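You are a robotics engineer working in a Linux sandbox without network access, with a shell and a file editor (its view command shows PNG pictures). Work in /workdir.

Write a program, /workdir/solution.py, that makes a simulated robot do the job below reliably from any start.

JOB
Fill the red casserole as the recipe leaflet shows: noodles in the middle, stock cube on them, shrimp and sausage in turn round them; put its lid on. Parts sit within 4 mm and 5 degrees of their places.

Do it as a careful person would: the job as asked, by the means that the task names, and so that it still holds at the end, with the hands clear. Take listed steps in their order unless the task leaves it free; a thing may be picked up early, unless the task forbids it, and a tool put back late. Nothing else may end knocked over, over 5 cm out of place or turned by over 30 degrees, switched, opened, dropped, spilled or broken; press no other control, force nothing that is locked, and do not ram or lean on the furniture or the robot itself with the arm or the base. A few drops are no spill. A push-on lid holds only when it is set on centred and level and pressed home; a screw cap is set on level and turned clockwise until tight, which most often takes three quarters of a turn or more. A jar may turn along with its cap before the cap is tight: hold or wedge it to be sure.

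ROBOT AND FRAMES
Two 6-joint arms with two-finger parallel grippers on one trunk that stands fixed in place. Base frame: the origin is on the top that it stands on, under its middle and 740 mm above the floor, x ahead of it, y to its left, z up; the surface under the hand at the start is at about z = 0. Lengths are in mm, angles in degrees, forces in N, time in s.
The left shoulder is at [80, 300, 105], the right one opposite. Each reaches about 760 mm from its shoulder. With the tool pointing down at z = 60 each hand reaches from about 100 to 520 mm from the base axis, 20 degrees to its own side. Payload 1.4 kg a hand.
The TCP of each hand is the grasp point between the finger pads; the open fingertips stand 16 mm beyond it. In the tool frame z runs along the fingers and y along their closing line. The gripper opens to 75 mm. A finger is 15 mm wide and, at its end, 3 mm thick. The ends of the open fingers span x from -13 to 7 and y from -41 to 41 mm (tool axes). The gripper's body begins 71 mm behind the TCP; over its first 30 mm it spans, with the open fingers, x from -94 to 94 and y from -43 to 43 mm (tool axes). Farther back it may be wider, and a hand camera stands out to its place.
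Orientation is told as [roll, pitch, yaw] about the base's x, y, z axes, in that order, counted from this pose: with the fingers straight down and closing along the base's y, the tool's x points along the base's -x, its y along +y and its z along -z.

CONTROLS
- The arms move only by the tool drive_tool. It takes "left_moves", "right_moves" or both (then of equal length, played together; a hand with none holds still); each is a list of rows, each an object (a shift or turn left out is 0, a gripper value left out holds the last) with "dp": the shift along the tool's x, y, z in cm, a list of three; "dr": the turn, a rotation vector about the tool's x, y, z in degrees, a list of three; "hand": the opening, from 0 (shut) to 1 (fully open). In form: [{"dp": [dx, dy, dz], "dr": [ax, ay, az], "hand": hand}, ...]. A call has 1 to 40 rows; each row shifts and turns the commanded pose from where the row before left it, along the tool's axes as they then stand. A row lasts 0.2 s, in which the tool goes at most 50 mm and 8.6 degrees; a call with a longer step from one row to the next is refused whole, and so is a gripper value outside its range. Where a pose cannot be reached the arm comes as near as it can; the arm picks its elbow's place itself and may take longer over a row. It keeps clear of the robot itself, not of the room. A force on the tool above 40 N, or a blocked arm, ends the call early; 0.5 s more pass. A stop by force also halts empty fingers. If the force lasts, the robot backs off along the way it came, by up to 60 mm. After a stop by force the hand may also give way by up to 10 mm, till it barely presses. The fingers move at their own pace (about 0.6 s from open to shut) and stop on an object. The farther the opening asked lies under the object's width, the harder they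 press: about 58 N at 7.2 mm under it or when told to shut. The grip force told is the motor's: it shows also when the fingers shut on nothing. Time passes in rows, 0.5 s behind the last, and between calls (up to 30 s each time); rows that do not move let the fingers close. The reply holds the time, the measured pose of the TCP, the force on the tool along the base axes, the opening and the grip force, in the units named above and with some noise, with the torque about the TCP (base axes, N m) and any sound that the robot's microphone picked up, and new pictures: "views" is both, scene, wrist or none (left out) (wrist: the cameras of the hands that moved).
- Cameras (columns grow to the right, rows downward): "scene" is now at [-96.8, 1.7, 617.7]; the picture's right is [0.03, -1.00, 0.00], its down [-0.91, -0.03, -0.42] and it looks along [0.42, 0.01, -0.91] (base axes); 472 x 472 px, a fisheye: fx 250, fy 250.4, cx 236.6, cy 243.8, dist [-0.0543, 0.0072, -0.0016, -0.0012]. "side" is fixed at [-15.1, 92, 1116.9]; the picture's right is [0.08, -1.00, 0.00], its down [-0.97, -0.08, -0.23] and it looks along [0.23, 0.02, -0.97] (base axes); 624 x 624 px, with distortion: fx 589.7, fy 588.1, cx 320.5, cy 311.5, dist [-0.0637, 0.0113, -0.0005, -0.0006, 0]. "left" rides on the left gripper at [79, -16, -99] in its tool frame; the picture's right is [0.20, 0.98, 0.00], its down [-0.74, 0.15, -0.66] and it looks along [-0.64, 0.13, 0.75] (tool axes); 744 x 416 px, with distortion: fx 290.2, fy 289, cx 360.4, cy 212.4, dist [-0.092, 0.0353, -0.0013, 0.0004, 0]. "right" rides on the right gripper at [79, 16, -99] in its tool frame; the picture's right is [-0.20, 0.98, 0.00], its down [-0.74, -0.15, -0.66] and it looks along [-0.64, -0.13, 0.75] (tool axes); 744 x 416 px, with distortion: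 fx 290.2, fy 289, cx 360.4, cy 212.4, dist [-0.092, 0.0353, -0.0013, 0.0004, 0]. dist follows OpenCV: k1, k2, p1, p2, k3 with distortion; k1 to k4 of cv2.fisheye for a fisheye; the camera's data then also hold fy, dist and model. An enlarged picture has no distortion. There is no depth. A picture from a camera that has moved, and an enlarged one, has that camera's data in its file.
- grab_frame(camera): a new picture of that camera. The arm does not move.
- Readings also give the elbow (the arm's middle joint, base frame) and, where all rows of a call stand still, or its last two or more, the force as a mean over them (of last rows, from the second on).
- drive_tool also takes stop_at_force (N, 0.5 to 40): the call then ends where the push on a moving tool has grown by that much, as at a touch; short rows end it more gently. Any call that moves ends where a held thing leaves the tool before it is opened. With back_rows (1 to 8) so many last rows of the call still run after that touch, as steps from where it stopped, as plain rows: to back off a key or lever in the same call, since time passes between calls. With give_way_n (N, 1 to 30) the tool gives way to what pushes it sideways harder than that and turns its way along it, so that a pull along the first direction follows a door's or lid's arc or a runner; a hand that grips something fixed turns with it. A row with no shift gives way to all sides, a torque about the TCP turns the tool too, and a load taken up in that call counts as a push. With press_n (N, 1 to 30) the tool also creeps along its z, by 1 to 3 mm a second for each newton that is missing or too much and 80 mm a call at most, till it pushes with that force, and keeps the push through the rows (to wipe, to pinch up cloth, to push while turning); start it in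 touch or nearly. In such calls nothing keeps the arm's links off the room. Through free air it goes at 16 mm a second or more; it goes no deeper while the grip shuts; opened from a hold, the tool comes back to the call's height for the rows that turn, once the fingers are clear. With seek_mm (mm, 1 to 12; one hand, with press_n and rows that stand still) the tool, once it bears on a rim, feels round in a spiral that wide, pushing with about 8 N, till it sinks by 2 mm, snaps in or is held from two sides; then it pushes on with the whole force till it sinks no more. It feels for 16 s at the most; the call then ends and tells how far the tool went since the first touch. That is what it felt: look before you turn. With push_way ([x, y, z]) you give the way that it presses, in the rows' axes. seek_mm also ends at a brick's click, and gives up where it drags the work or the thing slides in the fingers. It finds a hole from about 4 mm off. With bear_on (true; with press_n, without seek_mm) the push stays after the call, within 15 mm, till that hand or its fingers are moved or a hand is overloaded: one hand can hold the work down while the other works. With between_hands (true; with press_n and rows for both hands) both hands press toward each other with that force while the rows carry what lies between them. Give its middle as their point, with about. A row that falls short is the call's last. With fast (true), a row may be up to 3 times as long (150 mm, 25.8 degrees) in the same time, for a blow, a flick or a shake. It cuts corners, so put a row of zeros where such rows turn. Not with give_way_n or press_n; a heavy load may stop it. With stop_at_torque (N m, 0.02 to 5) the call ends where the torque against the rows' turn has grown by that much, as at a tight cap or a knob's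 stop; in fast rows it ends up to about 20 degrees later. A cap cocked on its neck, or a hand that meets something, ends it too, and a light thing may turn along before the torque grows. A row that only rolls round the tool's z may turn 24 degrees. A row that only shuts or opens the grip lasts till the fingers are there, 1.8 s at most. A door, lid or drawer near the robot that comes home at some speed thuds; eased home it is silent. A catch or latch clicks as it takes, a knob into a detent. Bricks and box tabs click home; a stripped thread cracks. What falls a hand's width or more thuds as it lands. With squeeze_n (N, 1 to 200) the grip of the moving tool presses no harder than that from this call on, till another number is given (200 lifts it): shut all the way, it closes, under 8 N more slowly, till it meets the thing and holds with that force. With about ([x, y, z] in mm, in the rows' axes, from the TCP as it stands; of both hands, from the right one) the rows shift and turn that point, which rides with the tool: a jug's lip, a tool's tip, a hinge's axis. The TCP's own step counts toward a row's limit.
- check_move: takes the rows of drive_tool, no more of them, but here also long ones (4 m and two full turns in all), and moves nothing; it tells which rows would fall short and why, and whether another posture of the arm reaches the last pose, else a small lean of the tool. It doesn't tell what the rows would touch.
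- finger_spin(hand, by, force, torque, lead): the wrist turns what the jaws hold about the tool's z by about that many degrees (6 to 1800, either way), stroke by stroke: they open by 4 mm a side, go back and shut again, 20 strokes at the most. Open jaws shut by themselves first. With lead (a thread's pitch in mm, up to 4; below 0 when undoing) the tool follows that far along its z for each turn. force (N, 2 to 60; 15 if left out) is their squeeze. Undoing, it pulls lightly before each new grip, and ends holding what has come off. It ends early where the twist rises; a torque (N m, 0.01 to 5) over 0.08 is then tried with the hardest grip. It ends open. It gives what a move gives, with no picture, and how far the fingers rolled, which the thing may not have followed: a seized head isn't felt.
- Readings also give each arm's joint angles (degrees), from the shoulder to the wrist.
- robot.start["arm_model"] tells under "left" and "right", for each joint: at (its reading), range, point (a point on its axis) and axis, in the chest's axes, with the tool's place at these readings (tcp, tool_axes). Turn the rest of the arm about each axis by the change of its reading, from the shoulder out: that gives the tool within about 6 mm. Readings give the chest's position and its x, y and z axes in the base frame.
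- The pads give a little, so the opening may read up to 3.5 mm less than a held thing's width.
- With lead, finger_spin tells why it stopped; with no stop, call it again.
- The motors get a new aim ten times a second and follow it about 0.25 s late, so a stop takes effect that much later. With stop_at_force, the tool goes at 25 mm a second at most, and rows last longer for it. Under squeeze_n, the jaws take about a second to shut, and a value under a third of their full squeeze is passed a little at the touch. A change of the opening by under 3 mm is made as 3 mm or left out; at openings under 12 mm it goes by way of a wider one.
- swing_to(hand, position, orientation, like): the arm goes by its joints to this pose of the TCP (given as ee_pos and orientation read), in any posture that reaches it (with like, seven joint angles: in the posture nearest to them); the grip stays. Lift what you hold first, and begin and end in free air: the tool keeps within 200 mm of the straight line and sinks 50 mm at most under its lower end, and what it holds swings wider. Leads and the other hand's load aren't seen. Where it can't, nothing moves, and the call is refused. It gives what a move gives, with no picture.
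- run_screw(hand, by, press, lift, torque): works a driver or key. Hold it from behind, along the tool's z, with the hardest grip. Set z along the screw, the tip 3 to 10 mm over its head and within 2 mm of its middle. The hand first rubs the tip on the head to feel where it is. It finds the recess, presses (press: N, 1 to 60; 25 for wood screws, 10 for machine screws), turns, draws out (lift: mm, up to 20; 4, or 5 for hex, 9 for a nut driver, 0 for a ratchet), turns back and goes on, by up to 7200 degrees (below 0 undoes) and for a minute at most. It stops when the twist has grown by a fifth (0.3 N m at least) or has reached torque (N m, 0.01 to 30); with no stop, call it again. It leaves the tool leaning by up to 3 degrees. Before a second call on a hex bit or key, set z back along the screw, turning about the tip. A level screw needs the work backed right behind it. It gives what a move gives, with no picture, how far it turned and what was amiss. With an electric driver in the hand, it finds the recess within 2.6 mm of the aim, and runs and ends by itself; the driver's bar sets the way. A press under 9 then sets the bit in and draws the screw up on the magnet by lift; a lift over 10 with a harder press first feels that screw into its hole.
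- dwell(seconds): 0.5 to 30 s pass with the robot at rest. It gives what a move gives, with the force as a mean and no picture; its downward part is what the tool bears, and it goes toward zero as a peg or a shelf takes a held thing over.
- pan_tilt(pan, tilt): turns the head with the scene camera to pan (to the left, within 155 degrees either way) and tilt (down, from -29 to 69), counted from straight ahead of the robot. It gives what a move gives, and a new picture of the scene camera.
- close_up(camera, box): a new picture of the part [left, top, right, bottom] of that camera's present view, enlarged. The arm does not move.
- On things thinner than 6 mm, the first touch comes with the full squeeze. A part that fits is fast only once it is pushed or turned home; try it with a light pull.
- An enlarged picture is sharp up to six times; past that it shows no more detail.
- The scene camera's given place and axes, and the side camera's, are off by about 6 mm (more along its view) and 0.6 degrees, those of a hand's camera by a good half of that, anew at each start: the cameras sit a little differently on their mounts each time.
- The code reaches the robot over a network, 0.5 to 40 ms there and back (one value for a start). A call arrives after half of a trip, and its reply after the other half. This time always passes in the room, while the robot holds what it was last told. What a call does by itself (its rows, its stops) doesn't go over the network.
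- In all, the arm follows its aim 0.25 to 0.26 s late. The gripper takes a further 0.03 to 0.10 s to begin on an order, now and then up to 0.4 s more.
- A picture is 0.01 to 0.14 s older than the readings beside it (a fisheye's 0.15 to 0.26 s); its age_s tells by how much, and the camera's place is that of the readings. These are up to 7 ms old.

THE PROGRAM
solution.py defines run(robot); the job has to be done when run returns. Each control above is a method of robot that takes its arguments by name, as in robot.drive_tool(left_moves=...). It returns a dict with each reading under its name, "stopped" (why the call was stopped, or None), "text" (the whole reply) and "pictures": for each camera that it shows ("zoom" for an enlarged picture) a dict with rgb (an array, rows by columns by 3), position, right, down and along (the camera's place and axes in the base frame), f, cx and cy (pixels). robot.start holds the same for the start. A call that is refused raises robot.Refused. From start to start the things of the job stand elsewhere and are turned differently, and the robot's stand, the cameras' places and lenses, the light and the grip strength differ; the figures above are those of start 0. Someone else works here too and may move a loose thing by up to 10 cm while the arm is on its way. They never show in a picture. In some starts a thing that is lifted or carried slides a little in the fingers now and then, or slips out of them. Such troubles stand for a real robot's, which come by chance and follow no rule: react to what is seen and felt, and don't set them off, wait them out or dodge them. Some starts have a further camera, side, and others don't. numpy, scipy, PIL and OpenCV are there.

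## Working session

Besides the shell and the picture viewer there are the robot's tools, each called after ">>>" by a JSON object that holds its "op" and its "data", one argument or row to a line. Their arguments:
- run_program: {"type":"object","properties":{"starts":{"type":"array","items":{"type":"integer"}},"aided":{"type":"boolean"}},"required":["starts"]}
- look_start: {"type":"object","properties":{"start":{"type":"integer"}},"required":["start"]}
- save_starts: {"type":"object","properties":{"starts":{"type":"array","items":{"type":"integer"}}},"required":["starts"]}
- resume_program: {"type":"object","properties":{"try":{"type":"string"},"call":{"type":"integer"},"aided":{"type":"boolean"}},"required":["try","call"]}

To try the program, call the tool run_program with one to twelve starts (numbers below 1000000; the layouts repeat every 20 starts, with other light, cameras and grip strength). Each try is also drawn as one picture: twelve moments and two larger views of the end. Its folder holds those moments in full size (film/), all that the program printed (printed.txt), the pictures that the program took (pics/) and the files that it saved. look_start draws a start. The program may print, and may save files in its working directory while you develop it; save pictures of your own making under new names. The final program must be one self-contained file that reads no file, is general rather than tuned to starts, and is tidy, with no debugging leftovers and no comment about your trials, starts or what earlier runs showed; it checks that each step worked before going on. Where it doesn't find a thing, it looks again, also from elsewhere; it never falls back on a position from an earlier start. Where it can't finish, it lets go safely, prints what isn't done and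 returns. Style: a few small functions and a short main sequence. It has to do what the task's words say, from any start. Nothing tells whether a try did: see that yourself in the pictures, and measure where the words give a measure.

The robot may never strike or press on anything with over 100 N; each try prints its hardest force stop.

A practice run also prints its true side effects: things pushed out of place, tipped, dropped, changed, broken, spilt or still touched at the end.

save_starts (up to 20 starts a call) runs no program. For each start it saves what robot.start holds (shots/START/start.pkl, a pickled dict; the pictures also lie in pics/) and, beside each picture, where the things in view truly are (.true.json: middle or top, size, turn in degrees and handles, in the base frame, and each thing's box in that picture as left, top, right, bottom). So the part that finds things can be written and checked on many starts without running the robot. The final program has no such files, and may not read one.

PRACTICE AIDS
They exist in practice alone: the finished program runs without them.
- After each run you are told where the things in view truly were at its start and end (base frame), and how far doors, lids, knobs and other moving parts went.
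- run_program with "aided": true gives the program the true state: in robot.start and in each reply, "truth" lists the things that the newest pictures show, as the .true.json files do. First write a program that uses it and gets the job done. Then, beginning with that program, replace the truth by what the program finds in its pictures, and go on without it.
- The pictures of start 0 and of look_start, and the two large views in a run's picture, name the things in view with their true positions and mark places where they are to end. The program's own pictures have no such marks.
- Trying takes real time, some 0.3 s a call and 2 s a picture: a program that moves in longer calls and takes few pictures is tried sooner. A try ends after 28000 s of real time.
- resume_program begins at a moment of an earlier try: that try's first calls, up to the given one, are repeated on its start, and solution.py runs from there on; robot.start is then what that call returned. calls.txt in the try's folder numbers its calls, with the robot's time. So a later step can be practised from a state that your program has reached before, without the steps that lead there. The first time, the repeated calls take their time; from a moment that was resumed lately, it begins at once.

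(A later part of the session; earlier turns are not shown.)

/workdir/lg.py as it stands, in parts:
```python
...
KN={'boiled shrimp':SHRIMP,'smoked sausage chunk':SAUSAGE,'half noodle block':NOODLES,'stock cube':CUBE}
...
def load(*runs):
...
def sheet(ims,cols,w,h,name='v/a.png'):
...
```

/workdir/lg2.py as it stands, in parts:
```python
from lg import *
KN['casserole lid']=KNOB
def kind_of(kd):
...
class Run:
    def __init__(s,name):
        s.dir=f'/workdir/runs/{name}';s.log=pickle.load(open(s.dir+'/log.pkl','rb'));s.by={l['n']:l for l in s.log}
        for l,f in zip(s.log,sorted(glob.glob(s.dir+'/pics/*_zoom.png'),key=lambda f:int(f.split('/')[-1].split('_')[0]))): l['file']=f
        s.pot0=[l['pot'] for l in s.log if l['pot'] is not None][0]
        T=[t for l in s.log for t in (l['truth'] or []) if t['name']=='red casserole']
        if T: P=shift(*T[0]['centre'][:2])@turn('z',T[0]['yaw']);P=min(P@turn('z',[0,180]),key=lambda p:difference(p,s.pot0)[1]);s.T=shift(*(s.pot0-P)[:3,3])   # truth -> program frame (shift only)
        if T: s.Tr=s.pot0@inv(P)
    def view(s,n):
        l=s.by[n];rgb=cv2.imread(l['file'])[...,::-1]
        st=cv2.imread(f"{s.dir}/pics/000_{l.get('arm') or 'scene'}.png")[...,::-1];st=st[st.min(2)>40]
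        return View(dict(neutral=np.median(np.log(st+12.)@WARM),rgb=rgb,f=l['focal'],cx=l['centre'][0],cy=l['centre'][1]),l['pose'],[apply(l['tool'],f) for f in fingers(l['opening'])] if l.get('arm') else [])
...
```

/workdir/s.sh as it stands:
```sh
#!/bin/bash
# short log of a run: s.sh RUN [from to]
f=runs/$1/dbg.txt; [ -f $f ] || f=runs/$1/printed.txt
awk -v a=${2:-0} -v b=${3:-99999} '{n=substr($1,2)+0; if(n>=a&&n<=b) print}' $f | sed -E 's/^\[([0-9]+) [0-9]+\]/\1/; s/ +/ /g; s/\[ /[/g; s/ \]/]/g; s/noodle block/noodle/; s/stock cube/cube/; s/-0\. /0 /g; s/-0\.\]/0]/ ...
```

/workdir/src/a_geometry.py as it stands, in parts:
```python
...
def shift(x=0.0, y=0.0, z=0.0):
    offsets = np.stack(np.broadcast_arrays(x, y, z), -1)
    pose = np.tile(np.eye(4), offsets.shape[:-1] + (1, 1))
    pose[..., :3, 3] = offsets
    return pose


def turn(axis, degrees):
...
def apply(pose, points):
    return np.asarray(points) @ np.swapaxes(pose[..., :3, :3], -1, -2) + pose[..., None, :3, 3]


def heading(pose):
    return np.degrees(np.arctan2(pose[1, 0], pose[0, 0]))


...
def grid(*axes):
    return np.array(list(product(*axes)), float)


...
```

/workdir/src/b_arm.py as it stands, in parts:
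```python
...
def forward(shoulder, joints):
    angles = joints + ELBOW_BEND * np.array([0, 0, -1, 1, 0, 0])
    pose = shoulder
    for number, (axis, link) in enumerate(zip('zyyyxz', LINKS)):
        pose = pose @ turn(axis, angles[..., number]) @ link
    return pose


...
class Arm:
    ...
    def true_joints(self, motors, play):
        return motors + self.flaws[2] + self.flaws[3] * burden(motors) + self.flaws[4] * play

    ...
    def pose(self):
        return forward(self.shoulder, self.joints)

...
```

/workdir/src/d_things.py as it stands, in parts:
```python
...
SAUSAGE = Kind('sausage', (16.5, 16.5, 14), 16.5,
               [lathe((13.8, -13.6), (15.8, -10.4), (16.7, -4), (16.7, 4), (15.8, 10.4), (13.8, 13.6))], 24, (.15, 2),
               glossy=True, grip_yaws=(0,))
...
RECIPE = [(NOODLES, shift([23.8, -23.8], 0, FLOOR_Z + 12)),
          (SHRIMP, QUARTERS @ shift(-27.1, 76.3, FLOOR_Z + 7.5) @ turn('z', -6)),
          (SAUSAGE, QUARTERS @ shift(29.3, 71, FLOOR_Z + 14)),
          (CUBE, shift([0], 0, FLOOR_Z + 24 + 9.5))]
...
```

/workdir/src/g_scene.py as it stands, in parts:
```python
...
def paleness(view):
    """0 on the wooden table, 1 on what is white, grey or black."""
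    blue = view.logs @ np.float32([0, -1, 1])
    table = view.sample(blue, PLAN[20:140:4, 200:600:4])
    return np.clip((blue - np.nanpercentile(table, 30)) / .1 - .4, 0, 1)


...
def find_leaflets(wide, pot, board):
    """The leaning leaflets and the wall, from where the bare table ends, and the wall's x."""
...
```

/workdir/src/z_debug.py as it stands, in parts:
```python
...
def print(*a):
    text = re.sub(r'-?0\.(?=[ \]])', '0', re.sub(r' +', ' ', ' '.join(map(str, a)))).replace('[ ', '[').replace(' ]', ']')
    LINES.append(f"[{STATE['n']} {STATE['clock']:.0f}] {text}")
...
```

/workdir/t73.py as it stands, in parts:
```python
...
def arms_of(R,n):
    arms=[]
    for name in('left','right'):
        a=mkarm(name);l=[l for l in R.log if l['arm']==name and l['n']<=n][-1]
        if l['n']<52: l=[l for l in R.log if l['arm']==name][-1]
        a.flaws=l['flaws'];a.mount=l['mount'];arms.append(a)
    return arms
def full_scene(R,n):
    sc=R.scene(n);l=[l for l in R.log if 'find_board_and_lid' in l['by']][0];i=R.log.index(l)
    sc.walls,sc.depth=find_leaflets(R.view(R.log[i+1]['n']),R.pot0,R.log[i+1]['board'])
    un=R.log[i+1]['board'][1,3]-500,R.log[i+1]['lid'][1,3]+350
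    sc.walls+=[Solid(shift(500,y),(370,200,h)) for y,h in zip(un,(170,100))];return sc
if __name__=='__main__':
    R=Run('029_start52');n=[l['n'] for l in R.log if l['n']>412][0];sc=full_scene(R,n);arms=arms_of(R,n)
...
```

```bash
cd /workdir; cat > score.py <<'E'
import sys
from lg import *
def score(T,tag):
    pot=[t for t in T if t['name']=='red casserole'][0];P=shift(*pot['centre'][:2])@turn('z',pot['yaw']);out=[];worst=0
    for kind,places in RECIPE:
        for place in P@places:
            c=[t for t in T if KN.get(t['name']) is kind]
            if not c: out.append(kind.name[:2]+'?');continue
            t=min(c,key=lambda t:norm(t['centre'][:2]-place[:2,3]));d=norm(t['centre'][:2]-place[:2,3])
            per=360/kind.turns;y=0 if kind is SAUSAGE else (t['yaw']-heading(place)+per/2)%per-per/2
            bad='!' if d>4 or abs(y)>5 or t['tilt']>5 or abs(t['centre'][2]-place[2,3])>3 else ''
            out.append(f"{kind.name[:2]}{d:.1f}"+(f"/{y:.0f}" if kind is not SAUSAGE else '')+bad)
    for t in T:
        if t['name']=='casserole lid': out.append(f"lid{norm(np.subtract(t['centre'],pot['centre'])[:2]):.1f} z{t['centre'][2]:.0f} t{t['tilt']}")
    print(tag,' '.join(out))
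if __name__=='__main__':
  for r in sys.argv[1:]:
    C,_=pickle.load(open(f'{r}/calls.pkl','rb'));last={}
    for c in C:
        if c[3]:
            names={t['name'] for t in c[3]}
            for nm in names:
                ts=[t for t in c[3] if t['name']==nm]
                if nm not in last or len(ts)>=len(last[nm]): last[nm]=ts
    for T in last.values():
        for t in T: t['centre']=np.array(t['centre'])
    score([t for T in last.values() for t in T],r.split('/')[-1])
E
python3 score.py runs/029_*
```

```text
029_start41 no1.8/-2 no1.6/-2 sh1.5/0 sh1.8/1 sh0.8/-1 sh1.5/0 sa0.7 sa2.9 sa1.6 sa2.9 st0.0/1 lid2.2 z89 t0
029_start44 no1.8/0 no3.2/1 sh2.7/1 sh0.3/0 sh0.7/3 sh1.7/1 sa1.2 sa3.0 sa2.0 sa0.7 st0.0/1 lid1.4 z89 t0
029_start45 no0.8/1 no2.8/-1 sh2.1/0 sh1.4/1 sh1.4/1 sh1.8/1 sa1.7 sa1.2 sa2.1 sa2.1 st1.4/0 lid1.0 z89 t0
029_start47 no1.6/0 no1.0/0 sh0.3/1 sh2.4/3 sh1.7/1 sh0.8/1 sa1.5 sa2.2 sa0.7 sa1.6 st1.4/0 lid1.4 z89 t0
029_start48 no2.0/2 no2.1/2 sh3.0/0 sh0.7/2 sh0.3/1 sh0.3/3 sa1.0 sa1.0 sa2.5 sa2.6 st1.4/0 lid2.0 z89 t0
029_start50 no1.5/-2 no2.3/0 sh1.2/0 sh1.1/0 sh1.1/3 sh1.3/2 sa2.1 sa0.6 sa2.5 sa0.7 st1.0/-1 lid1.0 z89 t0
029_start51 no3.8/-1 no2.3/-1 sh114.4/91! sh1.5/1 sh1.3/0 sh115.5/-90! sa255.1! sa337.1! sa289.7! sa188.1! st385.8/-11! lid258.7 z29 t0
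029_start52 no2.4/-1 no1.3/0 sh114.9/-89! sh2.2/2 sh0.9/2 sh0.5/1 sa273.8! sa379.6! sa338.6! sa236.5! st385.6/28! lid266.0 z29 t0
029_start54 no2.1/1 no0.8/-4 sh1.1/1 sh1.2/2 sh1.4/2 sh2.6/2 sa1.7 sa2.0 sa2.6 sa1.6 st2.2/1 lid1.0 z89 t0
029_start57 no3.0/0 no2.0/1 sh1.3/1 sh1.7/2 sh1.3/2 sh2.5/1 sa2.0 sa1.7 sa1.0! sa2.1 st1.4/0 lid0.0 z89 t0
029_start58 no1.5/-1 no1.8/2 sh0.4/1 sh1.3/2 sh1.3/2 sh1.0/1 sa3.0 sa2.1! sa2.4 sa2.4 st1.4/1 lid1.4 z89 t0
029_start59 no1.2/0 no3.0/0 sh3.4/0 sh2.1/1 sh0.9/1 sh0.7/1 sa1.2 sa2.1 sa1.6 sa1.0! st1.0/0 lid0.0 z89 t0
```

```bash
cd /workdir; W=230 ./s.sh 029_start48 255 335; W=230 ./s.sh 029_start59 50 150; cat t66.py
```

```text
262 down [0.2 0 -0.3 0.4 -0.3 0] error [0 0 0] <-0.3 -1.1 -0.5 0 t0> <-0.3 -1.1 -0.5 0 t0>
265 ring [-0.3 0.2 -0.1 -0.1 0.1 0] 89
270 insp sh0.8<-0.5 0.9 -0.6 -1 t0>
276 no0.39 no0.06 sh0.34 sh0.49 sh0.51
277 move shrimp [472 -135 8] left 51 -> [305 67 12] 0.0
279 STOP stopped in row 24 (left hand): the force on the tool passed its limit at 40 N (the readings are from after the stop); the commanded pose is now the measured one [] [-32.8 62 25.7 73.3 29.7 -79.1] [-32.8 62.1 17.5 75.5 30.
280 Looking again: the left arm was stopped: stopped in row 24 (left hand): the force on the tool passed its limit at 40 N (the readings are from after the stop); the commanded pose is now the measured one
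288 ring [-0.4 -0.6 -0.1 -0.1 0.1 -0.1] 91
293 insp sh0.8<-0.2 0.8 -0.6 -0 t0>
294 no0.37 no0.04 sh0.30 sh0.47 sh0.48
295 move shrimp [472 -135 8] right 69 -> [315 -108 16] 0.0
297 size shrimp [-3.1 -2.2 0.1] 0.89
309 meas shr tilt 0.0 q 0.87 <0.3 -1.1 -0.2 1 t0>
309 hover [-3.4 -0.6 -0.4 0 0 0.4] cost 66 tool 12.0
329 LACK [-11.3 -4 -10.4 0] 1.1
329 Looking again: the right hand does not get down
50 cal right 10 [0.2 0.7] [[-3.8, 3.0, -2.5, -0.1, -1.4, 0.0], [0.7, -0.6, 6.0, 0.3, 0.1, 0.1], [0.1, 0.8, -0.6, -0.2, -0.7, 5.8]]
58 
59 move noodle [279 -46 21] left 5 -> [268 134 17] 0.0
61 size noodle [4.3 0.7 -0.3] 0.89
70 meas noo tilt 0.0 q 0.71 <-2.3 -0.9 1.4 -0 t0>
70 hover [-0.1 0.6 -1.1 0 0 0] cost 5 tool 12.0
76 grip 43.2 of 46.0 left [0.5 0.8 0.6 0 0.4 -0.3] <-2.3 -0.9 1.4 -0 t0> <-0.3 -0.9 1.4 -0 t0>
79 held [-1.6 1.7 -2.4 -1.3 -0.3 -0.4] 0.86 43.2 <-0.6 -0.3 1.4 0 t0>
79 ring [-0.5 -0.6 0.6 0 -0.1 0] 47
85 down [-0.2 -0.1 -0.5 -0.7 0.5 -0.1] error [0 0 0] <0.0 -0.2 1.0 0 t1> <0.0 -0.2 0.0 0 t0>
88 ring [0.7 -0.4 1.6 0 -0.1 0.2] 104
89 insp no0.7<0.0 0.3 0.4 -0 t0>
95 no0.13
96 move noodle [558 -135 12] right 28 -> [300 -45 21] 0.0
97 STOP stopped in row 16 (right hand): the force on the tool passed its limit at 40 N (the readings are from after the stop); the commanded pose is now the measured one [] [1.5 51.7 41.3 76.2 -29.7 69.3] [-2.9 39.6 47.6 75.6 -25.
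98 Looking again: the right arm was stopped: stopped in row 16 (right hand): the force on the tool passed its limit at 40 N (the readings are from after the stop); the commanded pose is now the measured one
106 ring [1.1 -0.8 0.7 0.1 -0.1 0.3] 104
107 insp no0.7<0.1 0.2 0.7 -0 t0>
108 no0.10
109 move noodle [558 -135 12] right 47 -> [300 -45 21] 0.0
111 size noodle [1.2 1.5 -0.3] 0.87
120 meas noo tilt 0.0 q 0.69 <1.0 -0.3 -0.8 0 t0>
120 hover [0.6 0.9 1 -0.1 0 -0.1] cost 46 tool 47.0
131 grip 43.2 of 46.0 left [0 -0.4 0.3 0.7 0.1 -0.5] <1.0 -0.3 -0.8 0 t0> <2.0 -1.3 -0.8 0 t0>
134 held [-1.2 -0.6 -3.6 -1.9 -0.9 -2] 0.74 42.9 <-0.7 3.4 -5.3 -0 t2>
146 LACK [-0.9 -1.3 -5 -0.1] 1.5
149 down [0.9 1.3 5.1 0.5 -0.2 0.1] error [0 0 0] <-1.4 4.2 0.0 1 t0> <-2.4 4.2 0.0 0 t0>
import pickle,sys,numpy as np
np.set_printoptions(precision=1,suppress=True,linewidth=170)
for a in sys.argv[1:]:
    name,arm,lo,hi=a.split(':');C,N=pickle.load(open(f'runs/{name}/calls.pkl','rb'));print('--',a)
    for c in C:
        if int(lo)<=c[0]<=int(hi) and c[4][arm+'_force'] is not None and c[1]!='close_up': print(c[0],c[1][:5],np.array(c[4][arm+'_joint angles'])[[0,1,3,4,5,6]],np.array(c[4][arm+'_force']),c[4][arm+'_opening'])
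```

```bash
cd /workdir; python3 t66.py 029_start59:right:95:100 029_start48:left:276:282; cat > t75.py <<'E'
from t73 import *
C={}
for name,n0,side,motors in (('029_start59',96,1,[-2.9,39.6,47.6,75.6,-25,60]),('029_start48',277,0,[-32.8,62.1,17.5,75.5,30,-79])):
    R=Run(name);n=[l['n'] for l in R.log if l['n']<=n0][-1];sc=full_scene(R,n);arms=arms_of(R,n);a=arms[side]
    print(name,'pot',sc.pot[:3,3],'board',sc.board[:3,3],[(w.pose[:3,3],w.half) for w in sc.walls])
    T=forward(a.shoulder,a.true_joints(np.array(motors),0));print('tool',T.round(2));print('cam',(T@a.lens)[:3,3],'wrist',apply(T,[[-44,0,-166]]),'body',apply(T,grid((-94,7),(-43,43),(-71,))))
    seen={}
    for l in R.log:
        for t in l['truth'] or []:
            if t['name'] not in KN: seen.setdefault((t['name'],tuple(np.round(np.array(t['centre'])/30))),t)
    for t in seen.values(): print('   ',t['name'],t['centre'],t['size'],t['yaw'])
E
python3 t75.py
```

```text
-- 029_start59:right:95:100
97 drive [-2.9 39.6 47.6 75.6 64.2 58.9] [10.  -0.4  4.6] 74.8
98 swing [-2.8 39.6 47.6 75.6 64.4 58.4] [ 5.9 -0.6  3.6] 75.1
99 drive [-29.5 -25.7  79.9  80.7  91.6  -5.1] [2.9 0.8 4.8] 75.1
-- 029_start48:left:276:282
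278 drive [-30.5 -25.9  78.8  78.6  92.3   0.4] [ 0.1 -0.5 -5.3] 74.5
279 drive [32.8 62.  17.5 75.5 59.6 76.4] [-1.7  1.1  0.4] 74.5
280 swing [32.8 60.5 19.7 73.9 59.5 76.3] [-3.2  2.4  0.5] 74.5
281 drive [-30.1 -25.5  78.9  80.2  92.    0.2] [ 1.8 -0.2  5.6] 74.5
029_start59 pot [268.3 158.1   0. ] board [250. -80.   0.] [(array([909.9,   0. , 108. ]), (60, 900.0, 153)), (array([ 500., -580.,    0.]), (370, 200, 170)), (array([500., 752.,   0.]), (370, 200, 100))]
tool [[  -0.5    0.8    0.3  536.1]
 [   0.8    0.3    0.4 -212.2]
 [   0.2    0.5   -0.9  177.8]
 [   0.     0.     0.     1. ]]
cam [ 485.4 -182.8  285.4] wrist [[ 507.6 -318.5  309.7]] body [[ 523.5 -335.6  196.4]
 [ 595.  -307.1  234.8]
 [ 476.  -250.1  221.4]
 [ 547.5 -221.6  259.8]]
    red casserole [271.0, 150.0, 34.0] [225.0, 303.0, 68.0] -90.0
    steel skewer [383.0, -407.0, 70.0] [5.0, 5.0, 130.0] -90.0
    steel skewer [382.0, -452.0, 70.0] [5.0, 5.0, 130.0] -90.0
    steel skewer [382.0, -494.0, 70.0] [5.0, 5.0, 130.0] -90.0
    white prep board [255.0, -90.0, 5.0] [200.0, 300.0, 9.0] -90.0
    recipe leaflet [543.0, 150.0, 133.0] [420.0, 193.0, 265.0] -90.0
    pepper jar [231.0, 575.0, 40.0] [45.0, 45.0, 80.0] -65.0
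    sausage round [153.0, -254.0, 17.0] [34.0, 34.0, 21.0] -99.0
    sausage round [215.0, -254.0, 17.0] [34.0, 34.0, 21.0] -81.0
    cayenne jar [151.0, 575.0, 40.0] [45.0, 45.0, 80.0] -90.0
    green pepper square [277.0, -254.0, 11.0] [32.0, 32.0, 10.0] -90.0
    skewer leaflet [574.0, -448.0, 145.0] [420.0, 193.0, 265.0] -90.0
    three-armed spreader [369.0, -285.0, 14.0] [106.0, 95.0, 15.0] -90.0
    skewer leaflet [526.0, -423.0, 140.0] [420.0, 193.0, 265.0] -100.0
    sausage round [153.0, -316.0, 17.0] [34.0, 34.0, 21.0] -90.0
    small wooden board [276.0, -285.0, 3.0] [115.0, 300.0, 6.0] -90.0
    paprika jar [231.0, 650.0, 40.0] [45.0, 45.0, 80.0] -115.0
029_start48 pot [278.7 143.8   0. ] board [280. -98.   0.] [(array([915.9,   0. , 108. ]), (60, 900.0, 153)), (array([ 500., -598.,    0.]), (370, 200, 170)), (array([500., 744.,   0.]), (370, 200, 100))]
tool [[  -0.8   -0.6   -0.   472.9]
 [  -0.5    0.6   -0.6 -107.2]
 [   0.4   -0.5   -0.8  143.6]
 [   0.     0.     0.     1. ]]
cam [427.8 -96.  258.4] wrist [[508.8  16.1 257.7]] body [[573.4 -42.9 182.1]
 [518.1   9.8 142.6]
 [496.1 -93.8 222.4]
 [440.8 -41.1 182.9]]
    red casserole [271.0, 150.0, 34.0] [225.0, 303.0, 68.0] -90.0
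    steel skewer [383.0, -407.0, 70.0] [5.0, 5.0, 130.0] -90.0
    steel skewer [382.0, -452.0, 70.0] [5.0, 5.0, 130.0] -90.0
    steel skewer [382.0, -494.0, 70.0] [5.0, 5.0, 130.0] -90.0
    white prep board [276.0, -93.0, 5.0] [200.0, 300.0, 9.0] -90.0
    recipe leaflet [540.0, 137.0, 133.0] [420.0, 193.0, 265.0] -91.0
    green pepper square [277.0, -254.0, 11.0] [32.0, 32.0, 10.0] -90.0
    sausage round [215.0, -254.0, 17.0] [34.0, 34.0, 21.0] -81.0
    pepper jar [231.0, 575.0, 40.0] [45.0, 45.0, 80.0] -65.0
    sausage round [153.0, -254.0, 17.0] [34.0, 34.0, 21.0] -99.0
    cayenne jar [151.0, 575.0, 40.0] [45.0, 45.0, 80.0] -90.0
    recipe leaflet [549.0, 116.0, 133.0] [420.0, 193.0, 265.0] -89.0
    three-armed spreader [369.0, -285.0, 14.0] [106.0, 95.0, 15.0] -90.0
    small wooden board [276.0, -285.0, 3.0] [115.0, 300.0, 6.0] -90.0
    skewer leaflet [574.0, -447.0, 145.0] [420.0, 193.0, 265.0] -90.0
    recipe leaflet [518.0, 301.0, 133.0] [420.0, 193.0, 265.0] -100.0
    sausage round [153.0, -316.0, 17.0] [34.0, 34.0, 21.0] -90.0
    paprika jar [231.0, 650.0, 40.0] [45.0, 45.0, 80.0] -115.0
```

```bash
cd /workdir; cat > t76.py <<'E'
from t73 import *
ims=[]
for r in sorted(glob.glob('runs/02[89]_*')):
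    name=r.split('/')[-1];R=Run(name);l=[l for l in R.log if 'find_board_and_lid' in l['by']][0];i=R.log.index(l);n=R.log[i+1]['n'];v=R.view(n)
    w,depth=find_leaflets(v,R.pot0,R.log[i+1]['board'])
    T=[t for t in R.log[i+1]['truth'] if 'leaflet' in t['name']]
    print(name,'pot',R.pot0[:2,3],'foot',round(w[0].pose[0,3]-123.9),'depth',depth,len(w),[round(x.pose[1,3]+s*x.half[1]) for x,s in zip(w[:2],(-1,1))],[(t['name'][:3],*t['centre'][:2],t['yaw']) for t in T])
    if name[-2:] in('48','59'): ims+=[(name,v.rgb),('pale',255*paleness(v))]
sheet(ims,2,600,600)
E
python3 t76.py
```

```text
Traceback (most recent call last):
  File "/workdir/t76.py", line 4, in <module>
    name=r.split('/')[-1];R=Run(name);l=[l for l in R.log if 'find_board_and_lid' in l['by']][0];i=R.log.index(l);n=R.log[i+1]['n'];v=R.view(n)
                                        ~~~~~~~~~~~~~~~~~~~~~~~~~~~~~~~~~~~~~~~~~~~~~~~~~~~~~^^^
IndexError: list index out of range
```

View /workdir/v/a.png

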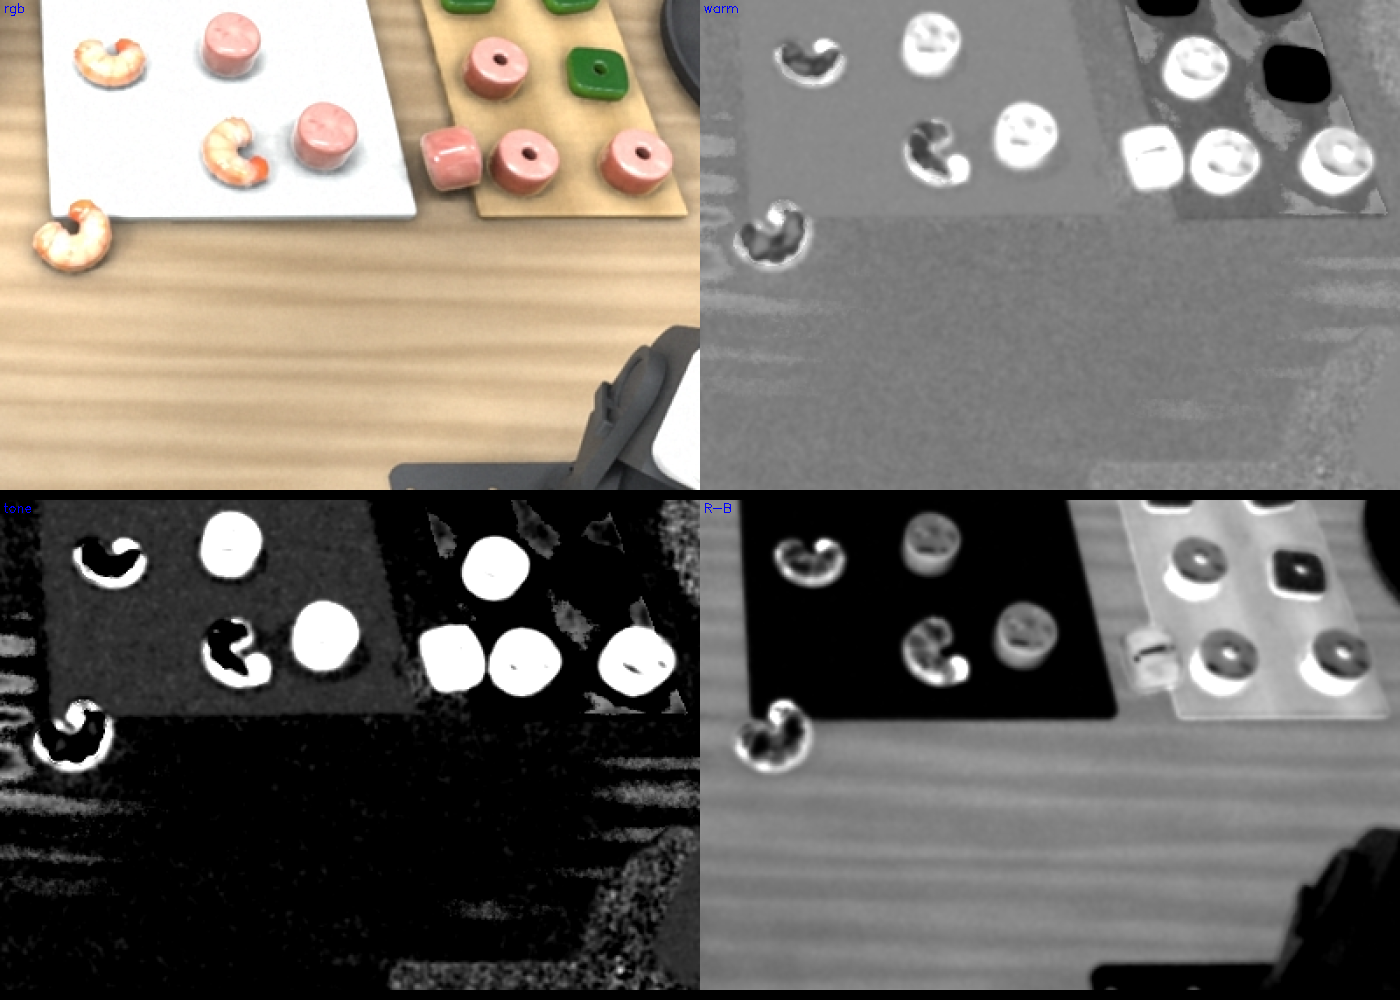

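```bash
cd /workdir; sed -i "s#runs/02\[89\]_\*#runs/029_*#" t76.py; python3 t76.py
```

```text
029_start41 pot [273.7 109.3] foot 470 depth 676.0 3 [-102, -284] []
029_start44 pot [367.   60.5] foot 548 depth 744.0 3 [-150, -324] []
029_start45 pot [318.8 156.6] foot 510 depth 710.0 3 [-52, -230] []
029_start47 pot [383.2 141.5] foot 562 depth 770.0 3 [-52, -234] []
029_start48 pot [278.7 143.8] foot 792 depth 792.0 1 [-900] []
029_start50 pot [288.8   2.3] foot 498 depth 696.0 3 [-176, -384] []
029_start51 pot [372.7  97.5] foot 542 depth 750.0 3 [-112, -298] []
029_start52 pot [358.2 195.2] foot 556 depth 760.0 3 [-4, -188] []
029_start54 pot [308.7  39.1] foot 522 depth 724.0 3 [-170, -350] []
029_start57 pot [352.2 159.1] foot 552 depth 760.0 3 [-54, -232] []
029_start58 pot [363.6  39.3] foot 550 depth 750.0 3 [-96, -344] []
029_start59 pot [268.3 158.1] foot 786 depth 786.0 1 [-900] []
```

View /workdir/v/a.png

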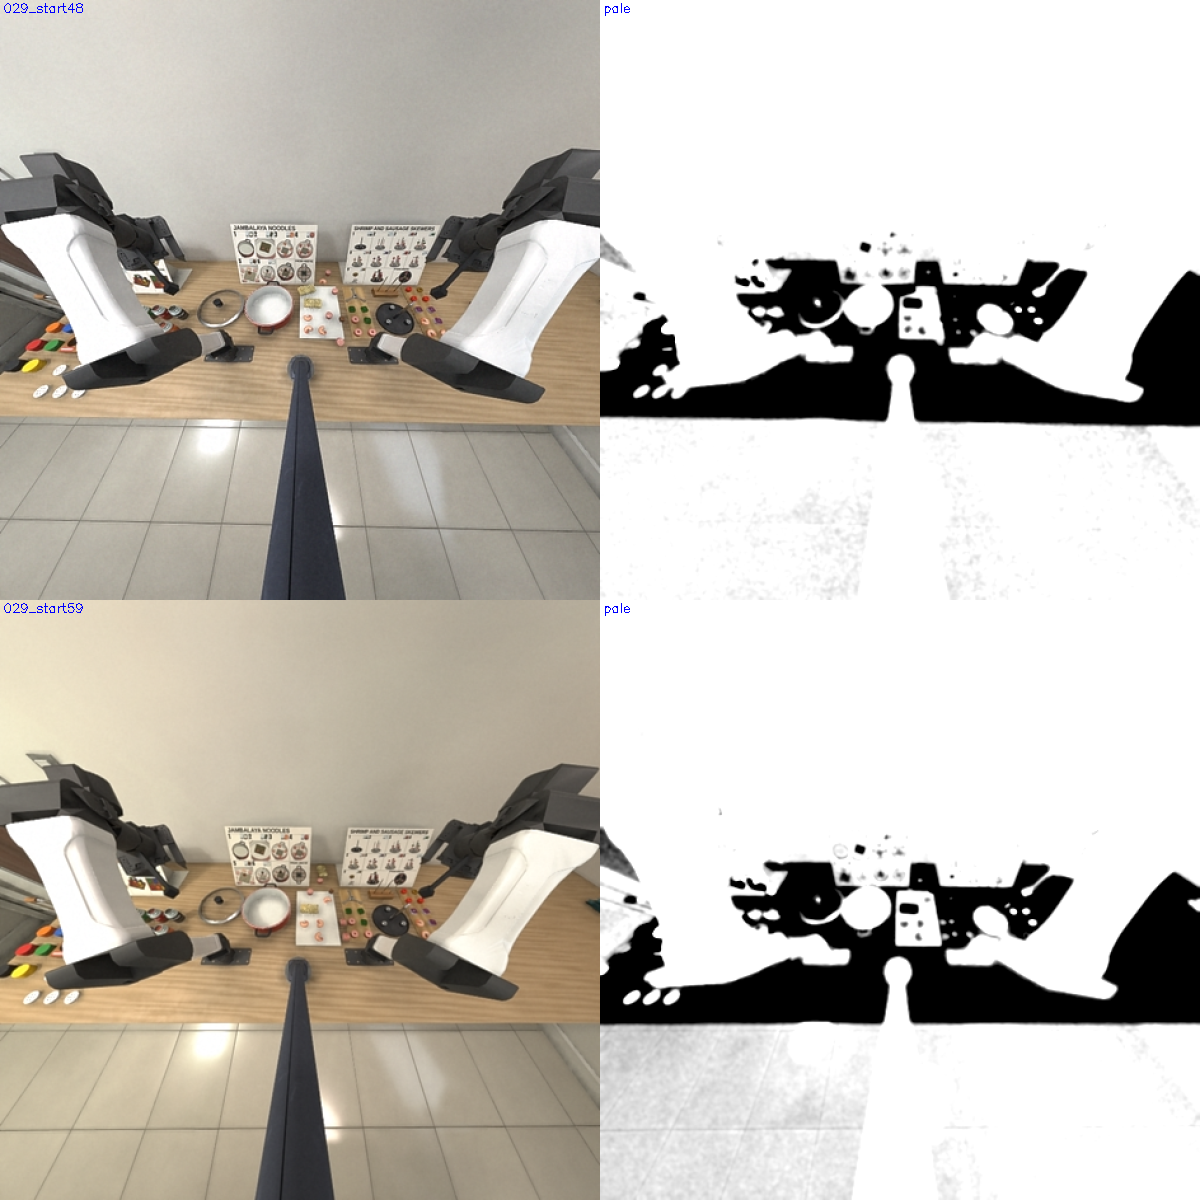

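```bash
cd /workdir; f(){ echo "== $1"; W=175 ./s.sh 029_start$1 $2 $3 | grep -v -E " ring | insp "; }; f 41 170 345; f 41 455 482; f 44 355 378; f 44 530 552; f 47 365 470
```

```text
== 41
174 pushed <1.1 1.2 0.3 1 t0>
185 no0.36 no0.44
186 move shrimp [135 -61 17] right 27 -> [122 76 12] 0.0
188 size shrimp [-0.1 -1.1 0.2] 0.85
194 meas shr tilt 0.0 q 0.85 <-0.9 1.3 -0.8 1 t0>
194 hover [-0.1 1 0 0 0 -1] cost 28 tool 0.0
201 grip 38.5 of 41.3 left [0.4 -0.9 -0.1 -0.3 0.3 0] <-0.9 1.3 -0.8 1 t0> <1.1 1.3 -0.8 -1 t1>
202 Looking again: the right arm has no free way
219 no0.38 no0.53
220 move shrimp [137 -63 17] right 29 -> [122 76 12] 0.0
222 size shrimp [0.1 -1.3 0.2] 0.86
228 meas shr tilt 0.0 q 0.86 <-1.1 0.9 -0.9 1 t0>
228 hover [-0.2 0.6 0.2 0 0 -0.9] cost 29 tool 0.0
233 grip 38.4 of 41.3 left [0 -2.1 0.2 -0.2 0.2 -0.4] <-1.1 0.9 -0.9 1 t0> <-0.1 1.9 -0.9 1 t0>
234 Looking again: the right arm has no free way
251 no0.35 no0.54
252 move shrimp [138 -64 17] right 29 -> [122 76 12] 0.0
254 size shrimp [0.2 -0.9 0.2] 0.86
260 meas shr tilt 0.0 q 0.86 <-1.2 1.2 -0.9 1 t0>
260 hover [0.3 0.6 0.1 0 0 -0.8] cost 30 tool 0.0
266 grip 39.0 of 41.3 left [-0.1 -1.8 0.3 0.2 0.3 0.2] <-1.2 1.2 -0.9 1 t0> <-0.2 1.2 -0.9 1 t0>
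267 Looking again: the right arm has no free way
284 no0.35 no0.55
285 move shrimp [139 -64 17] right 31 -> [122 76 12] 0.0
287 size shrimp [0.2 -1.1 0.2] 0.85
292 meas shr tilt 0.0 q 0.85 <-1.7 -0.0 -1.0 1 t0>
292 hover [-0.7 0.6 0.2 0 0 -0.9] cost 30 tool 0.0
298 grip 38.7 of 41.3 left [0.2 -3.3 0.3 0.1 0.4 -0.5] <-1.7 -0.0 -1.0 1 t0> <1.3 3.0 -1.0 0 t1>
299 Looking again: the right arm has no free way
316 no0.36 no0.58
317 move shrimp [225 -83 17] right 31 -> [122 76 12] 0.0
319 size shrimp [1.3 -0.6 0.2] 0.84
324 meas shr tilt 0.0 q 0.85 <-0.7 -0.8 -1.2 2 t0>
324 hover [0.9 0.5 0.2 0 0 -0.9] cost 29 tool 0.0
329 grip 39.1 of 41.3 left [-1.2 1.1 0.1 0.1 0.1 -0.3] <-0.7 -0.8 -1.2 2 t0> <-0.7 0.2 -1.2 3 t1>
332 held [-0.5 -0.7 -1.2 -0.3 0 1.1] 0.83 39.1 <0.2 0.0 -0.2 3 t1>
344 down [0 0 1.2 -0.4 0.2 0] error [0 0 0] <-0.2 -0.2 1.5 3 t1> <-0.2 -0.2 -0.5 3 t0>
== 41
462 no0.74 no0.44 sh0.37
463 move shrimp [141 -64 17] right 30 -> [224 25 12] 0.0
465 size shrimp [-1 -0.1 0.2] 0.86
471 meas shr tilt 0.0 q 0.86 <-2.4 0.8 -0.9 1 t0>
471 hover [-1.1 1 -0.1 0 0 -1.1] cost 29 tool 0.0
479 grip 47.9 of 41.3 left [-0.9 -1 0.8 -0.4 0 -0.6] <-2.4 0.8 -0.9 1 t0> <-2.4 -0.2 -0.9 1 t0>
480 Looking again: the fingers missed the shrimp
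== 44
355 move shrimp [210 -181 8] right 81 -> [195 -40 8] 0.0
358 size shrimp [1.5 0.3 4.5] 0.84
363 meas shr tilt 19.0 q 0.78 <-0.0 -1.1 -0.9 2 t20>
363 hover [-1.1 1.6 0.9 -6.3 -18.3 -1.6] cost 72 tool 12.0
369 meas shr tilt 18.0 q 0.79 <-0.4 -0.8 -1.2 2 t20>
369 hover [0.5 -0.2 0.1 1.7 1.3 -0.1] cost 74 tool 9.0
376 grip 23.1 of 35.1 left [1.7 -1.1 -1.1 0 0.2 0] <-0.4 -0.8 -1.2 2 t20> <-1.4 -3.8 0.8 -2 t24>
377 Looking again: the fingers missed the shrimp
== 44
530 size shrimp [2.4 -3.1 0.1] 0.88
540 meas shr tilt 0.0 q 0.82 <1.1 1.1 -1.7 1 t0>
540 hover [-0.5 0.6 1 0 0 -0.4] cost 91 tool 34.0
550 grip 17.6 of 35.1 left [-1.6 -1.2 -1.8 0.2 -0.1 -0.1] <1.1 1.1 -1.7 1 t0> <-4.0 7.0 -1.7 -9 t0>
551 Looking again: the fingers missed the shrimp
== 47
365 move shrimp [420 -193 12] right 107 -> [210 37 8] 0.0
368 size shrimp [-7.1 -1 -0.1] 0.51
374 meas shr tilt 37.0 q 0.74 <3.0 0.9 0.1 1 t39>
374 hover [-0.1 1.9 1.9 -9 35.8 -0.2] cost 100 tool 41.0
380 meas shr tilt 37.0 q 0.8 <2.8 -0.1 -0.9 1 t39>
380 hover [-1.4 -0.1 0.3 -0.4 -0.3 0.1] cost 91 tool 25.0
390 grip 22.1 of 35.1 left [-0.6 -4.7 0.4 0.6 0.4 -0.8] <2.8 -0.1 -0.9 1 t39> <3.8 -1.1 -0.9 -24 t22>
391 Looking again: the fingers missed the shrimp
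406 no0.14 no0.38 sh0.54 sh0.46 sh0.49
407 move shrimp [418 -194 12] left 105 -> [460 168 12] 0.0
409 size shrimp [-1.8 2.2 -0.1] 0.61
416 meas shr tilt 25.0 q 0.42 <0.8 -3.4 -3.9 -0 t29>
416 hover [-0.7 1.7 4 -13.8 21.3 1.4] cost 123 tool 41.0
416 Looking again: the shrimp is out of reach
432 no0.15 no0.35 sh0.52 sh0.42 sh0.47
433 move shrimp [418 -193 16] right 86 -> [460 168 12] 0.0
436 size shrimp [-2.6 -3 -4] 0.7
442 meas shr tilt 26.0 q 0.8 <1.8 0.6 1.1 1 t29>
442 hover [-0.3 1.9 -1 -17 20.1 -0.4] cost 111 tool 20.0
448 meas shr tilt 25.0 q 0.78 <1.6 0.4 1.3 0 t29>
448 hover [-0.2 0.1 -0.3 2.5 0.4 0.6] cost 109 tool 10.0
453 grip 37.8 of 41.2 left [0.3 1.3 -0.6 -0.1 0.1 0.4] <1.6 0.4 1.3 0 t29> <5.6 0.4 2.3 -2 t29>
456 held [1.2 2.2 1.1 -2.2 1 -1] 0.89 37.5 <2.8 -0.1 2.7 -1 t5>
465 down [0.4 0.3 -0.8 -0.4 -0.5 -0.1] error [0 0 0] <3.8 0.0 1.5 -1 t4> <3.8 0.0 -0.5 -1 t0>
```

```bash
cd /workdir; for s in 41 44 45 54 57 59; do echo "== $s"; W=175 ./s.sh 029_start$s | grep -E "^[0-9]+ (no|push |move)" | awk '{ if($2=="move") printf " [%s %s%s] ",substr($3,1,2),$7,$8; else if($2=="push") printf " [push %s %s %s] ",$4,$5,$6; else printf "%s/%s",substr($2,4),substr($3,4)}' | sed 's/left/L/g;s/right/R/g'; echo; done
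```

```text
== 41
 [no R5] .43/ [no R9] .41/.26 [push [-23 0] 9.0] .36/.44 [sh R27] .38/.53 [sh R29] .35/.54 [sh R29] .35/.55 [sh R31] .36/.58 [sh R31] .99/.61 [push [23 -18] 3.7] .42/.47 [sh R32] .95/.85 [push [-23 0] 2.9] .74/.44 [sh R30] .76/.48 [sh L34] .73/.43 [sh R31] .77/.45 [sh R54] .68/.50 [sh L79] .68/.50 [sh R49] .67/.45 [sa R12] .72/.44 [sa R12] .63/.42 [sa R12] .64/.45 [sa R15] .66/.48 [sa R12] .66/.50 [sa R13] .64/.48 [sa L21] .69/.48 [cu R9] .65/.50 [cu L8] .66/.50 [li L4] 
== 44
 [no R7] .83/ [push [0 -45] 3.3] .09/ [no R12] .12/.20 [push [-23 0] 12.4] .12/.95 [push [12 -45] 3.0] .12/.66 [sh R31] .16/.64 [sh R75] .09/.69 [sh R69] .43/.66 [sh R81] .42/.66 [sh L81] .42/.66 [sh L37] .45/.64 [sh L91] .43/.54 [sh R84] .46/.53 [sh R116] .46/.53 [sh L49] .44/.53 [sa R11] .42/.55 [sa R12] .40/.55 [sa R13] .42/.53 [sa R12] .43/.54 [sa L18] .45/.52 [sa R19] .40/.58 [sa L14] .41/.57 [sa L18] .40/.55 [sa L12] .39/.58 [cu R13] .39/.78 [cu R11] .37/.05 [push [-23 0] 3.7] .37/.82 [li L5] 
== 45
 [no R5] .08/ [push [23 0] 3.3] .70/ [push [0 -45] 2.7] .19/ [no L14] .20/.06 [push [-23 0] 16.2] .17/.19 [sh L31] .18/.22 [sh R31] .57/.43 [sh R50] .55/.44 [sh L68] .48/.43 [push [-12 45] 9.3] .46/.91 [push [0 45] 2.6] .47/.91 [push [0 45] 2.6] .45/.92 [push [-23 0] 2.7] .38/.64 [sh L32] .36/.57 [sh R90] .36/.57 [sh L49] .33/.59 [sa R12] .34/.43 [sa R12] .35/.70 [sa R24] .31/.70 [sa L16] .36/.68 [sa L31] .32/.63 [sa R32] .35/.70 [cu R32] .35/.73 [cu L10] .32/.68 [li L5] 
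== 54
 [no R6] .53/ [no R11] .57/ [no R8] .55/.71 [push [-23 0] 10.7] .56/.47 [sh R30] .63/.46 [sh R37] .67/.47 [sh R47] .64/.46 [sh L75] .63/.28 [push [-12 45] 5.4] .64/.73 [sh L31] .67/.81 [sh R78] .62/.81 [sh R81] .67/.79 [sh R64] .68/.79 [sa R11] .71/.80 [sa R12] .67/.78 [sa R13] .67/.78 [sa R15] .66/.75 [sa R79] .65/.77 [cu R65] .62/.78 [li L4] 
== 57
 [no L6] .47/ [no R13] .43/.25 [push [23 0] 13.0] .47/.49 [sh L31] .61/.50 [sh L33] .61/.50 [sh L35] .62/.50 [sh L46] .60/.52 [sh L125] .58/.53 [sh R79] .58/.53 [sh R78] .62/.51 [sa R11] .62/.52 [sa R19] .52/.63 [sa R28] .59/.56 [sa L28] .57/.55 [sa R82] .58/.54 [sa L47] .58/.54 [sa L13] .56/.56 [cu R16] .49/.63 [li L4] 
== 59
 [no L5] .13/ [no R28] .10/ [no R47] .10/ [no L9] .10/.00 [push [-23 0] 11.8] .74/.45 [push [23 -18] 3.0] .37/.18 [push [0 45] 3.0] .38/.90 [push [23 0] 1.5] .34/.85 [push [23 0] 1.2] .28/.57 [sh L30] .16/.53 [sh L31] .14/.55 [sh R31] .17/.54 [sh L61] .23/.57 [sh R78] .17/.52 [sa R25] .18/.48 [sa R26] .23/.50 [sa L16] .21/.48 [sa R79] .21/.48 [sa L12] .25/.48 [sa R82] .25/.48 [sa L25] .25/.48 [sa L12] .26/.50 [cu R27] .23/.47 [li L3] 
```

```bash
cd /workdir; f(){ echo "== $1"; W=175 ./s.sh 029_start$1 $2 $3 | grep -v -E " ring | size "; }; f 44 1095 1225; f 45 300 560 | grep -v -E "meas|hover|held"
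```

```text
== 44
1095 held [1.6 0.2 0.8 0.6 1 0.1] 0.74 20.0 <-0.9 11.0 -5.5 0 t1>
1114 down [0.1 0.3 2.5 -0.5 0.6 -0.1] error [0 0 0] <-1.1 12.0 -0.5 1 t0> <-1.1 12.0 0.5 1 t0>
1129 insp st1.0<0.6 0.2 0.6 0 t0>
1135 no0.39 no0.78 sh0.61 sh0.37 sh0.24 sh0.47 sa0.35 sa0.62 sa0.14 sa0.60 st2.97
1136 move cube [365 72 38] right 11 -> [367 60 38] 0.0
1145 meas sto tilt 0.0 q 0.92 <-0.2 0.4 0.3 1 t0>
1145 hover [0.9 0.5 0.4 0 0 -0.3] cost 11 tool 12.0
1152 grip 20.3 of 21.0 left [-2.1 -0.9 -1.7 0 -0.8 -0.5] <0.8 1.4 0.3 2 t0> <-0.2 1.4 0.3 1 t0>
1155 held [-2 -5.3 2.8 1.3 -0.7 -0.2] 0.75 20.2 <-1.0 2.0 1.0 1 t1>
1167 down [-0.8 0.3 -0.2 -0.4 0.3 0.1] error [0.8 -0.2 -0.3] <-1.0 1.0 0.5 1 t1> <-1.0 1.0 0.5 1 t0>
1181 insp st0.9<0.2 -0.1 0.6 0 t0>
1187 no0.37 no1.05 sh0.58 sh0.36 sh0.20 sh0.46 sa0.37 sa0.66 sa0.15 sa0.63 st0.42
1187 push left [-23 0] 3.7 0.84 11.0 <0.9 4.2 2.1 -0 t0>
1203 pushed <0.9 1.2 2.1 1 t0>
1217 insp st1.0<0.7 0.3 0.7 0 t0>
1223 no0.37 no0.82 sh0.60 sh0.40 sh0.23 sh0.51 sa0.39 sa0.61 sa0.19 sa0.64 st0.19
1223 lid None
== 45
302 no0.18 no0.22 sh0.42
303 move shrimp [275 -92 17] right 31 -> [275 85 12] 0.0
316 grip 39.0 of 41.3 left [0.5 -0.7 0.2 -0.4 0.7 0.2] <-2.8 0.8 -1.4 1 t0> <-1.8 -0.2 -1.4 1 t0>
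328 down [0.4 0.3 0.4 0 -0.2 -0.2] error [0 0 0] <-1.1 -1.4 0.5 1 t0> <-1.1 -1.4 -0.5 1 t0>
335 insp sh0.9<-1.0 -0.1 -0.5 0 t0>
341 no0.57 no0.43 sh0.41 sh0.32
343 move shrimp [182 -12 17] right 50 -> [229 240 12] 0.0
354 grip 38.7 of 41.8 left [0.6 1 0.1 -0.1 -0.1 -0.1] <-1.8 0.7 -0.9 -0 t0> <0.2 3.7 -0.9 -0 t0>
365 down [0 0.3 0 -0.2 0 0.3] error [0 0 0] <0.1 3.4 0.5 0 t1> <0.1 3.4 -0.5 0 t0>
373 insp sh0.9<0.1 0.6 -0.6 -0 t0>
379 no0.55 no0.44 sh0.40 sh0.28 sh0.70
380 move shrimp [229 243 13] left 68 -> [229 240 12] 0.0
399 grip 36.9 of 40.8 left [-0.3 1.1 -1.1 -0.1 1.1 0.5] <1.3 0.6 -0.0 -0 t0> <0.3 0.6 -0.0 -4 t0>
409 down [-0.2 -0.8 0.1 0.2 0 -0.1] error [-1.2 -0.1 0] <-3.0 -3.2 -0.5 -4 t0> <-4.0 -2.2 -0.5 -5 t0>
416 insp sh0.9<-1.1 -0.2 -0.6 0 t0>
422 no0.48 no2.43 sh0.40 sh0.31
422 push left [-12 45] 9.3 5.57 5.0 <9.3 -1.4 0.8 -4 t0>
443 pushed <2.3 -1.4 0.8 -2 t0>
450 insp sh0.9<-1.0 -0.1 -0.6 0 t0>
456 no0.46 no0.91 sh0.43 sh0.32
456 push left [0 45] 2.6 0.43 5.0 <2.6 -1.3 0.9 -0 t0>
473 pushed <2.6 -1.3 0.9 -0 t0>
480 insp sh0.9<-0.9 -0.1 -0.6 0 t0>
486 no0.47 no0.91 sh0.43 sh0.32
486 push left [0 45] 2.6 0.42 5.0 <2.6 -1.3 1.0 -1 t0>
503 pushed <2.6 -1.3 1.0 -1 t0>
510 insp sh0.9<-1.0 -0.2 -0.7 0 t0>
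516 no0.45 no0.92 sh0.41 sh0.30
516 push left [-23 0] 2.7 0.46 5.0 <0.3 1.4 1.1 -1 t0>
533 pushed <0.3 0.4 1.1 -1 t0>
540 insp sh0.9<-1.1 -0.2 -0.7 0 t0>
546 no0.38 no0.64 sh0.39 sh0.31
547 move shrimp [236 -45 17] left 32 -> [229 240 12] 0.0
```

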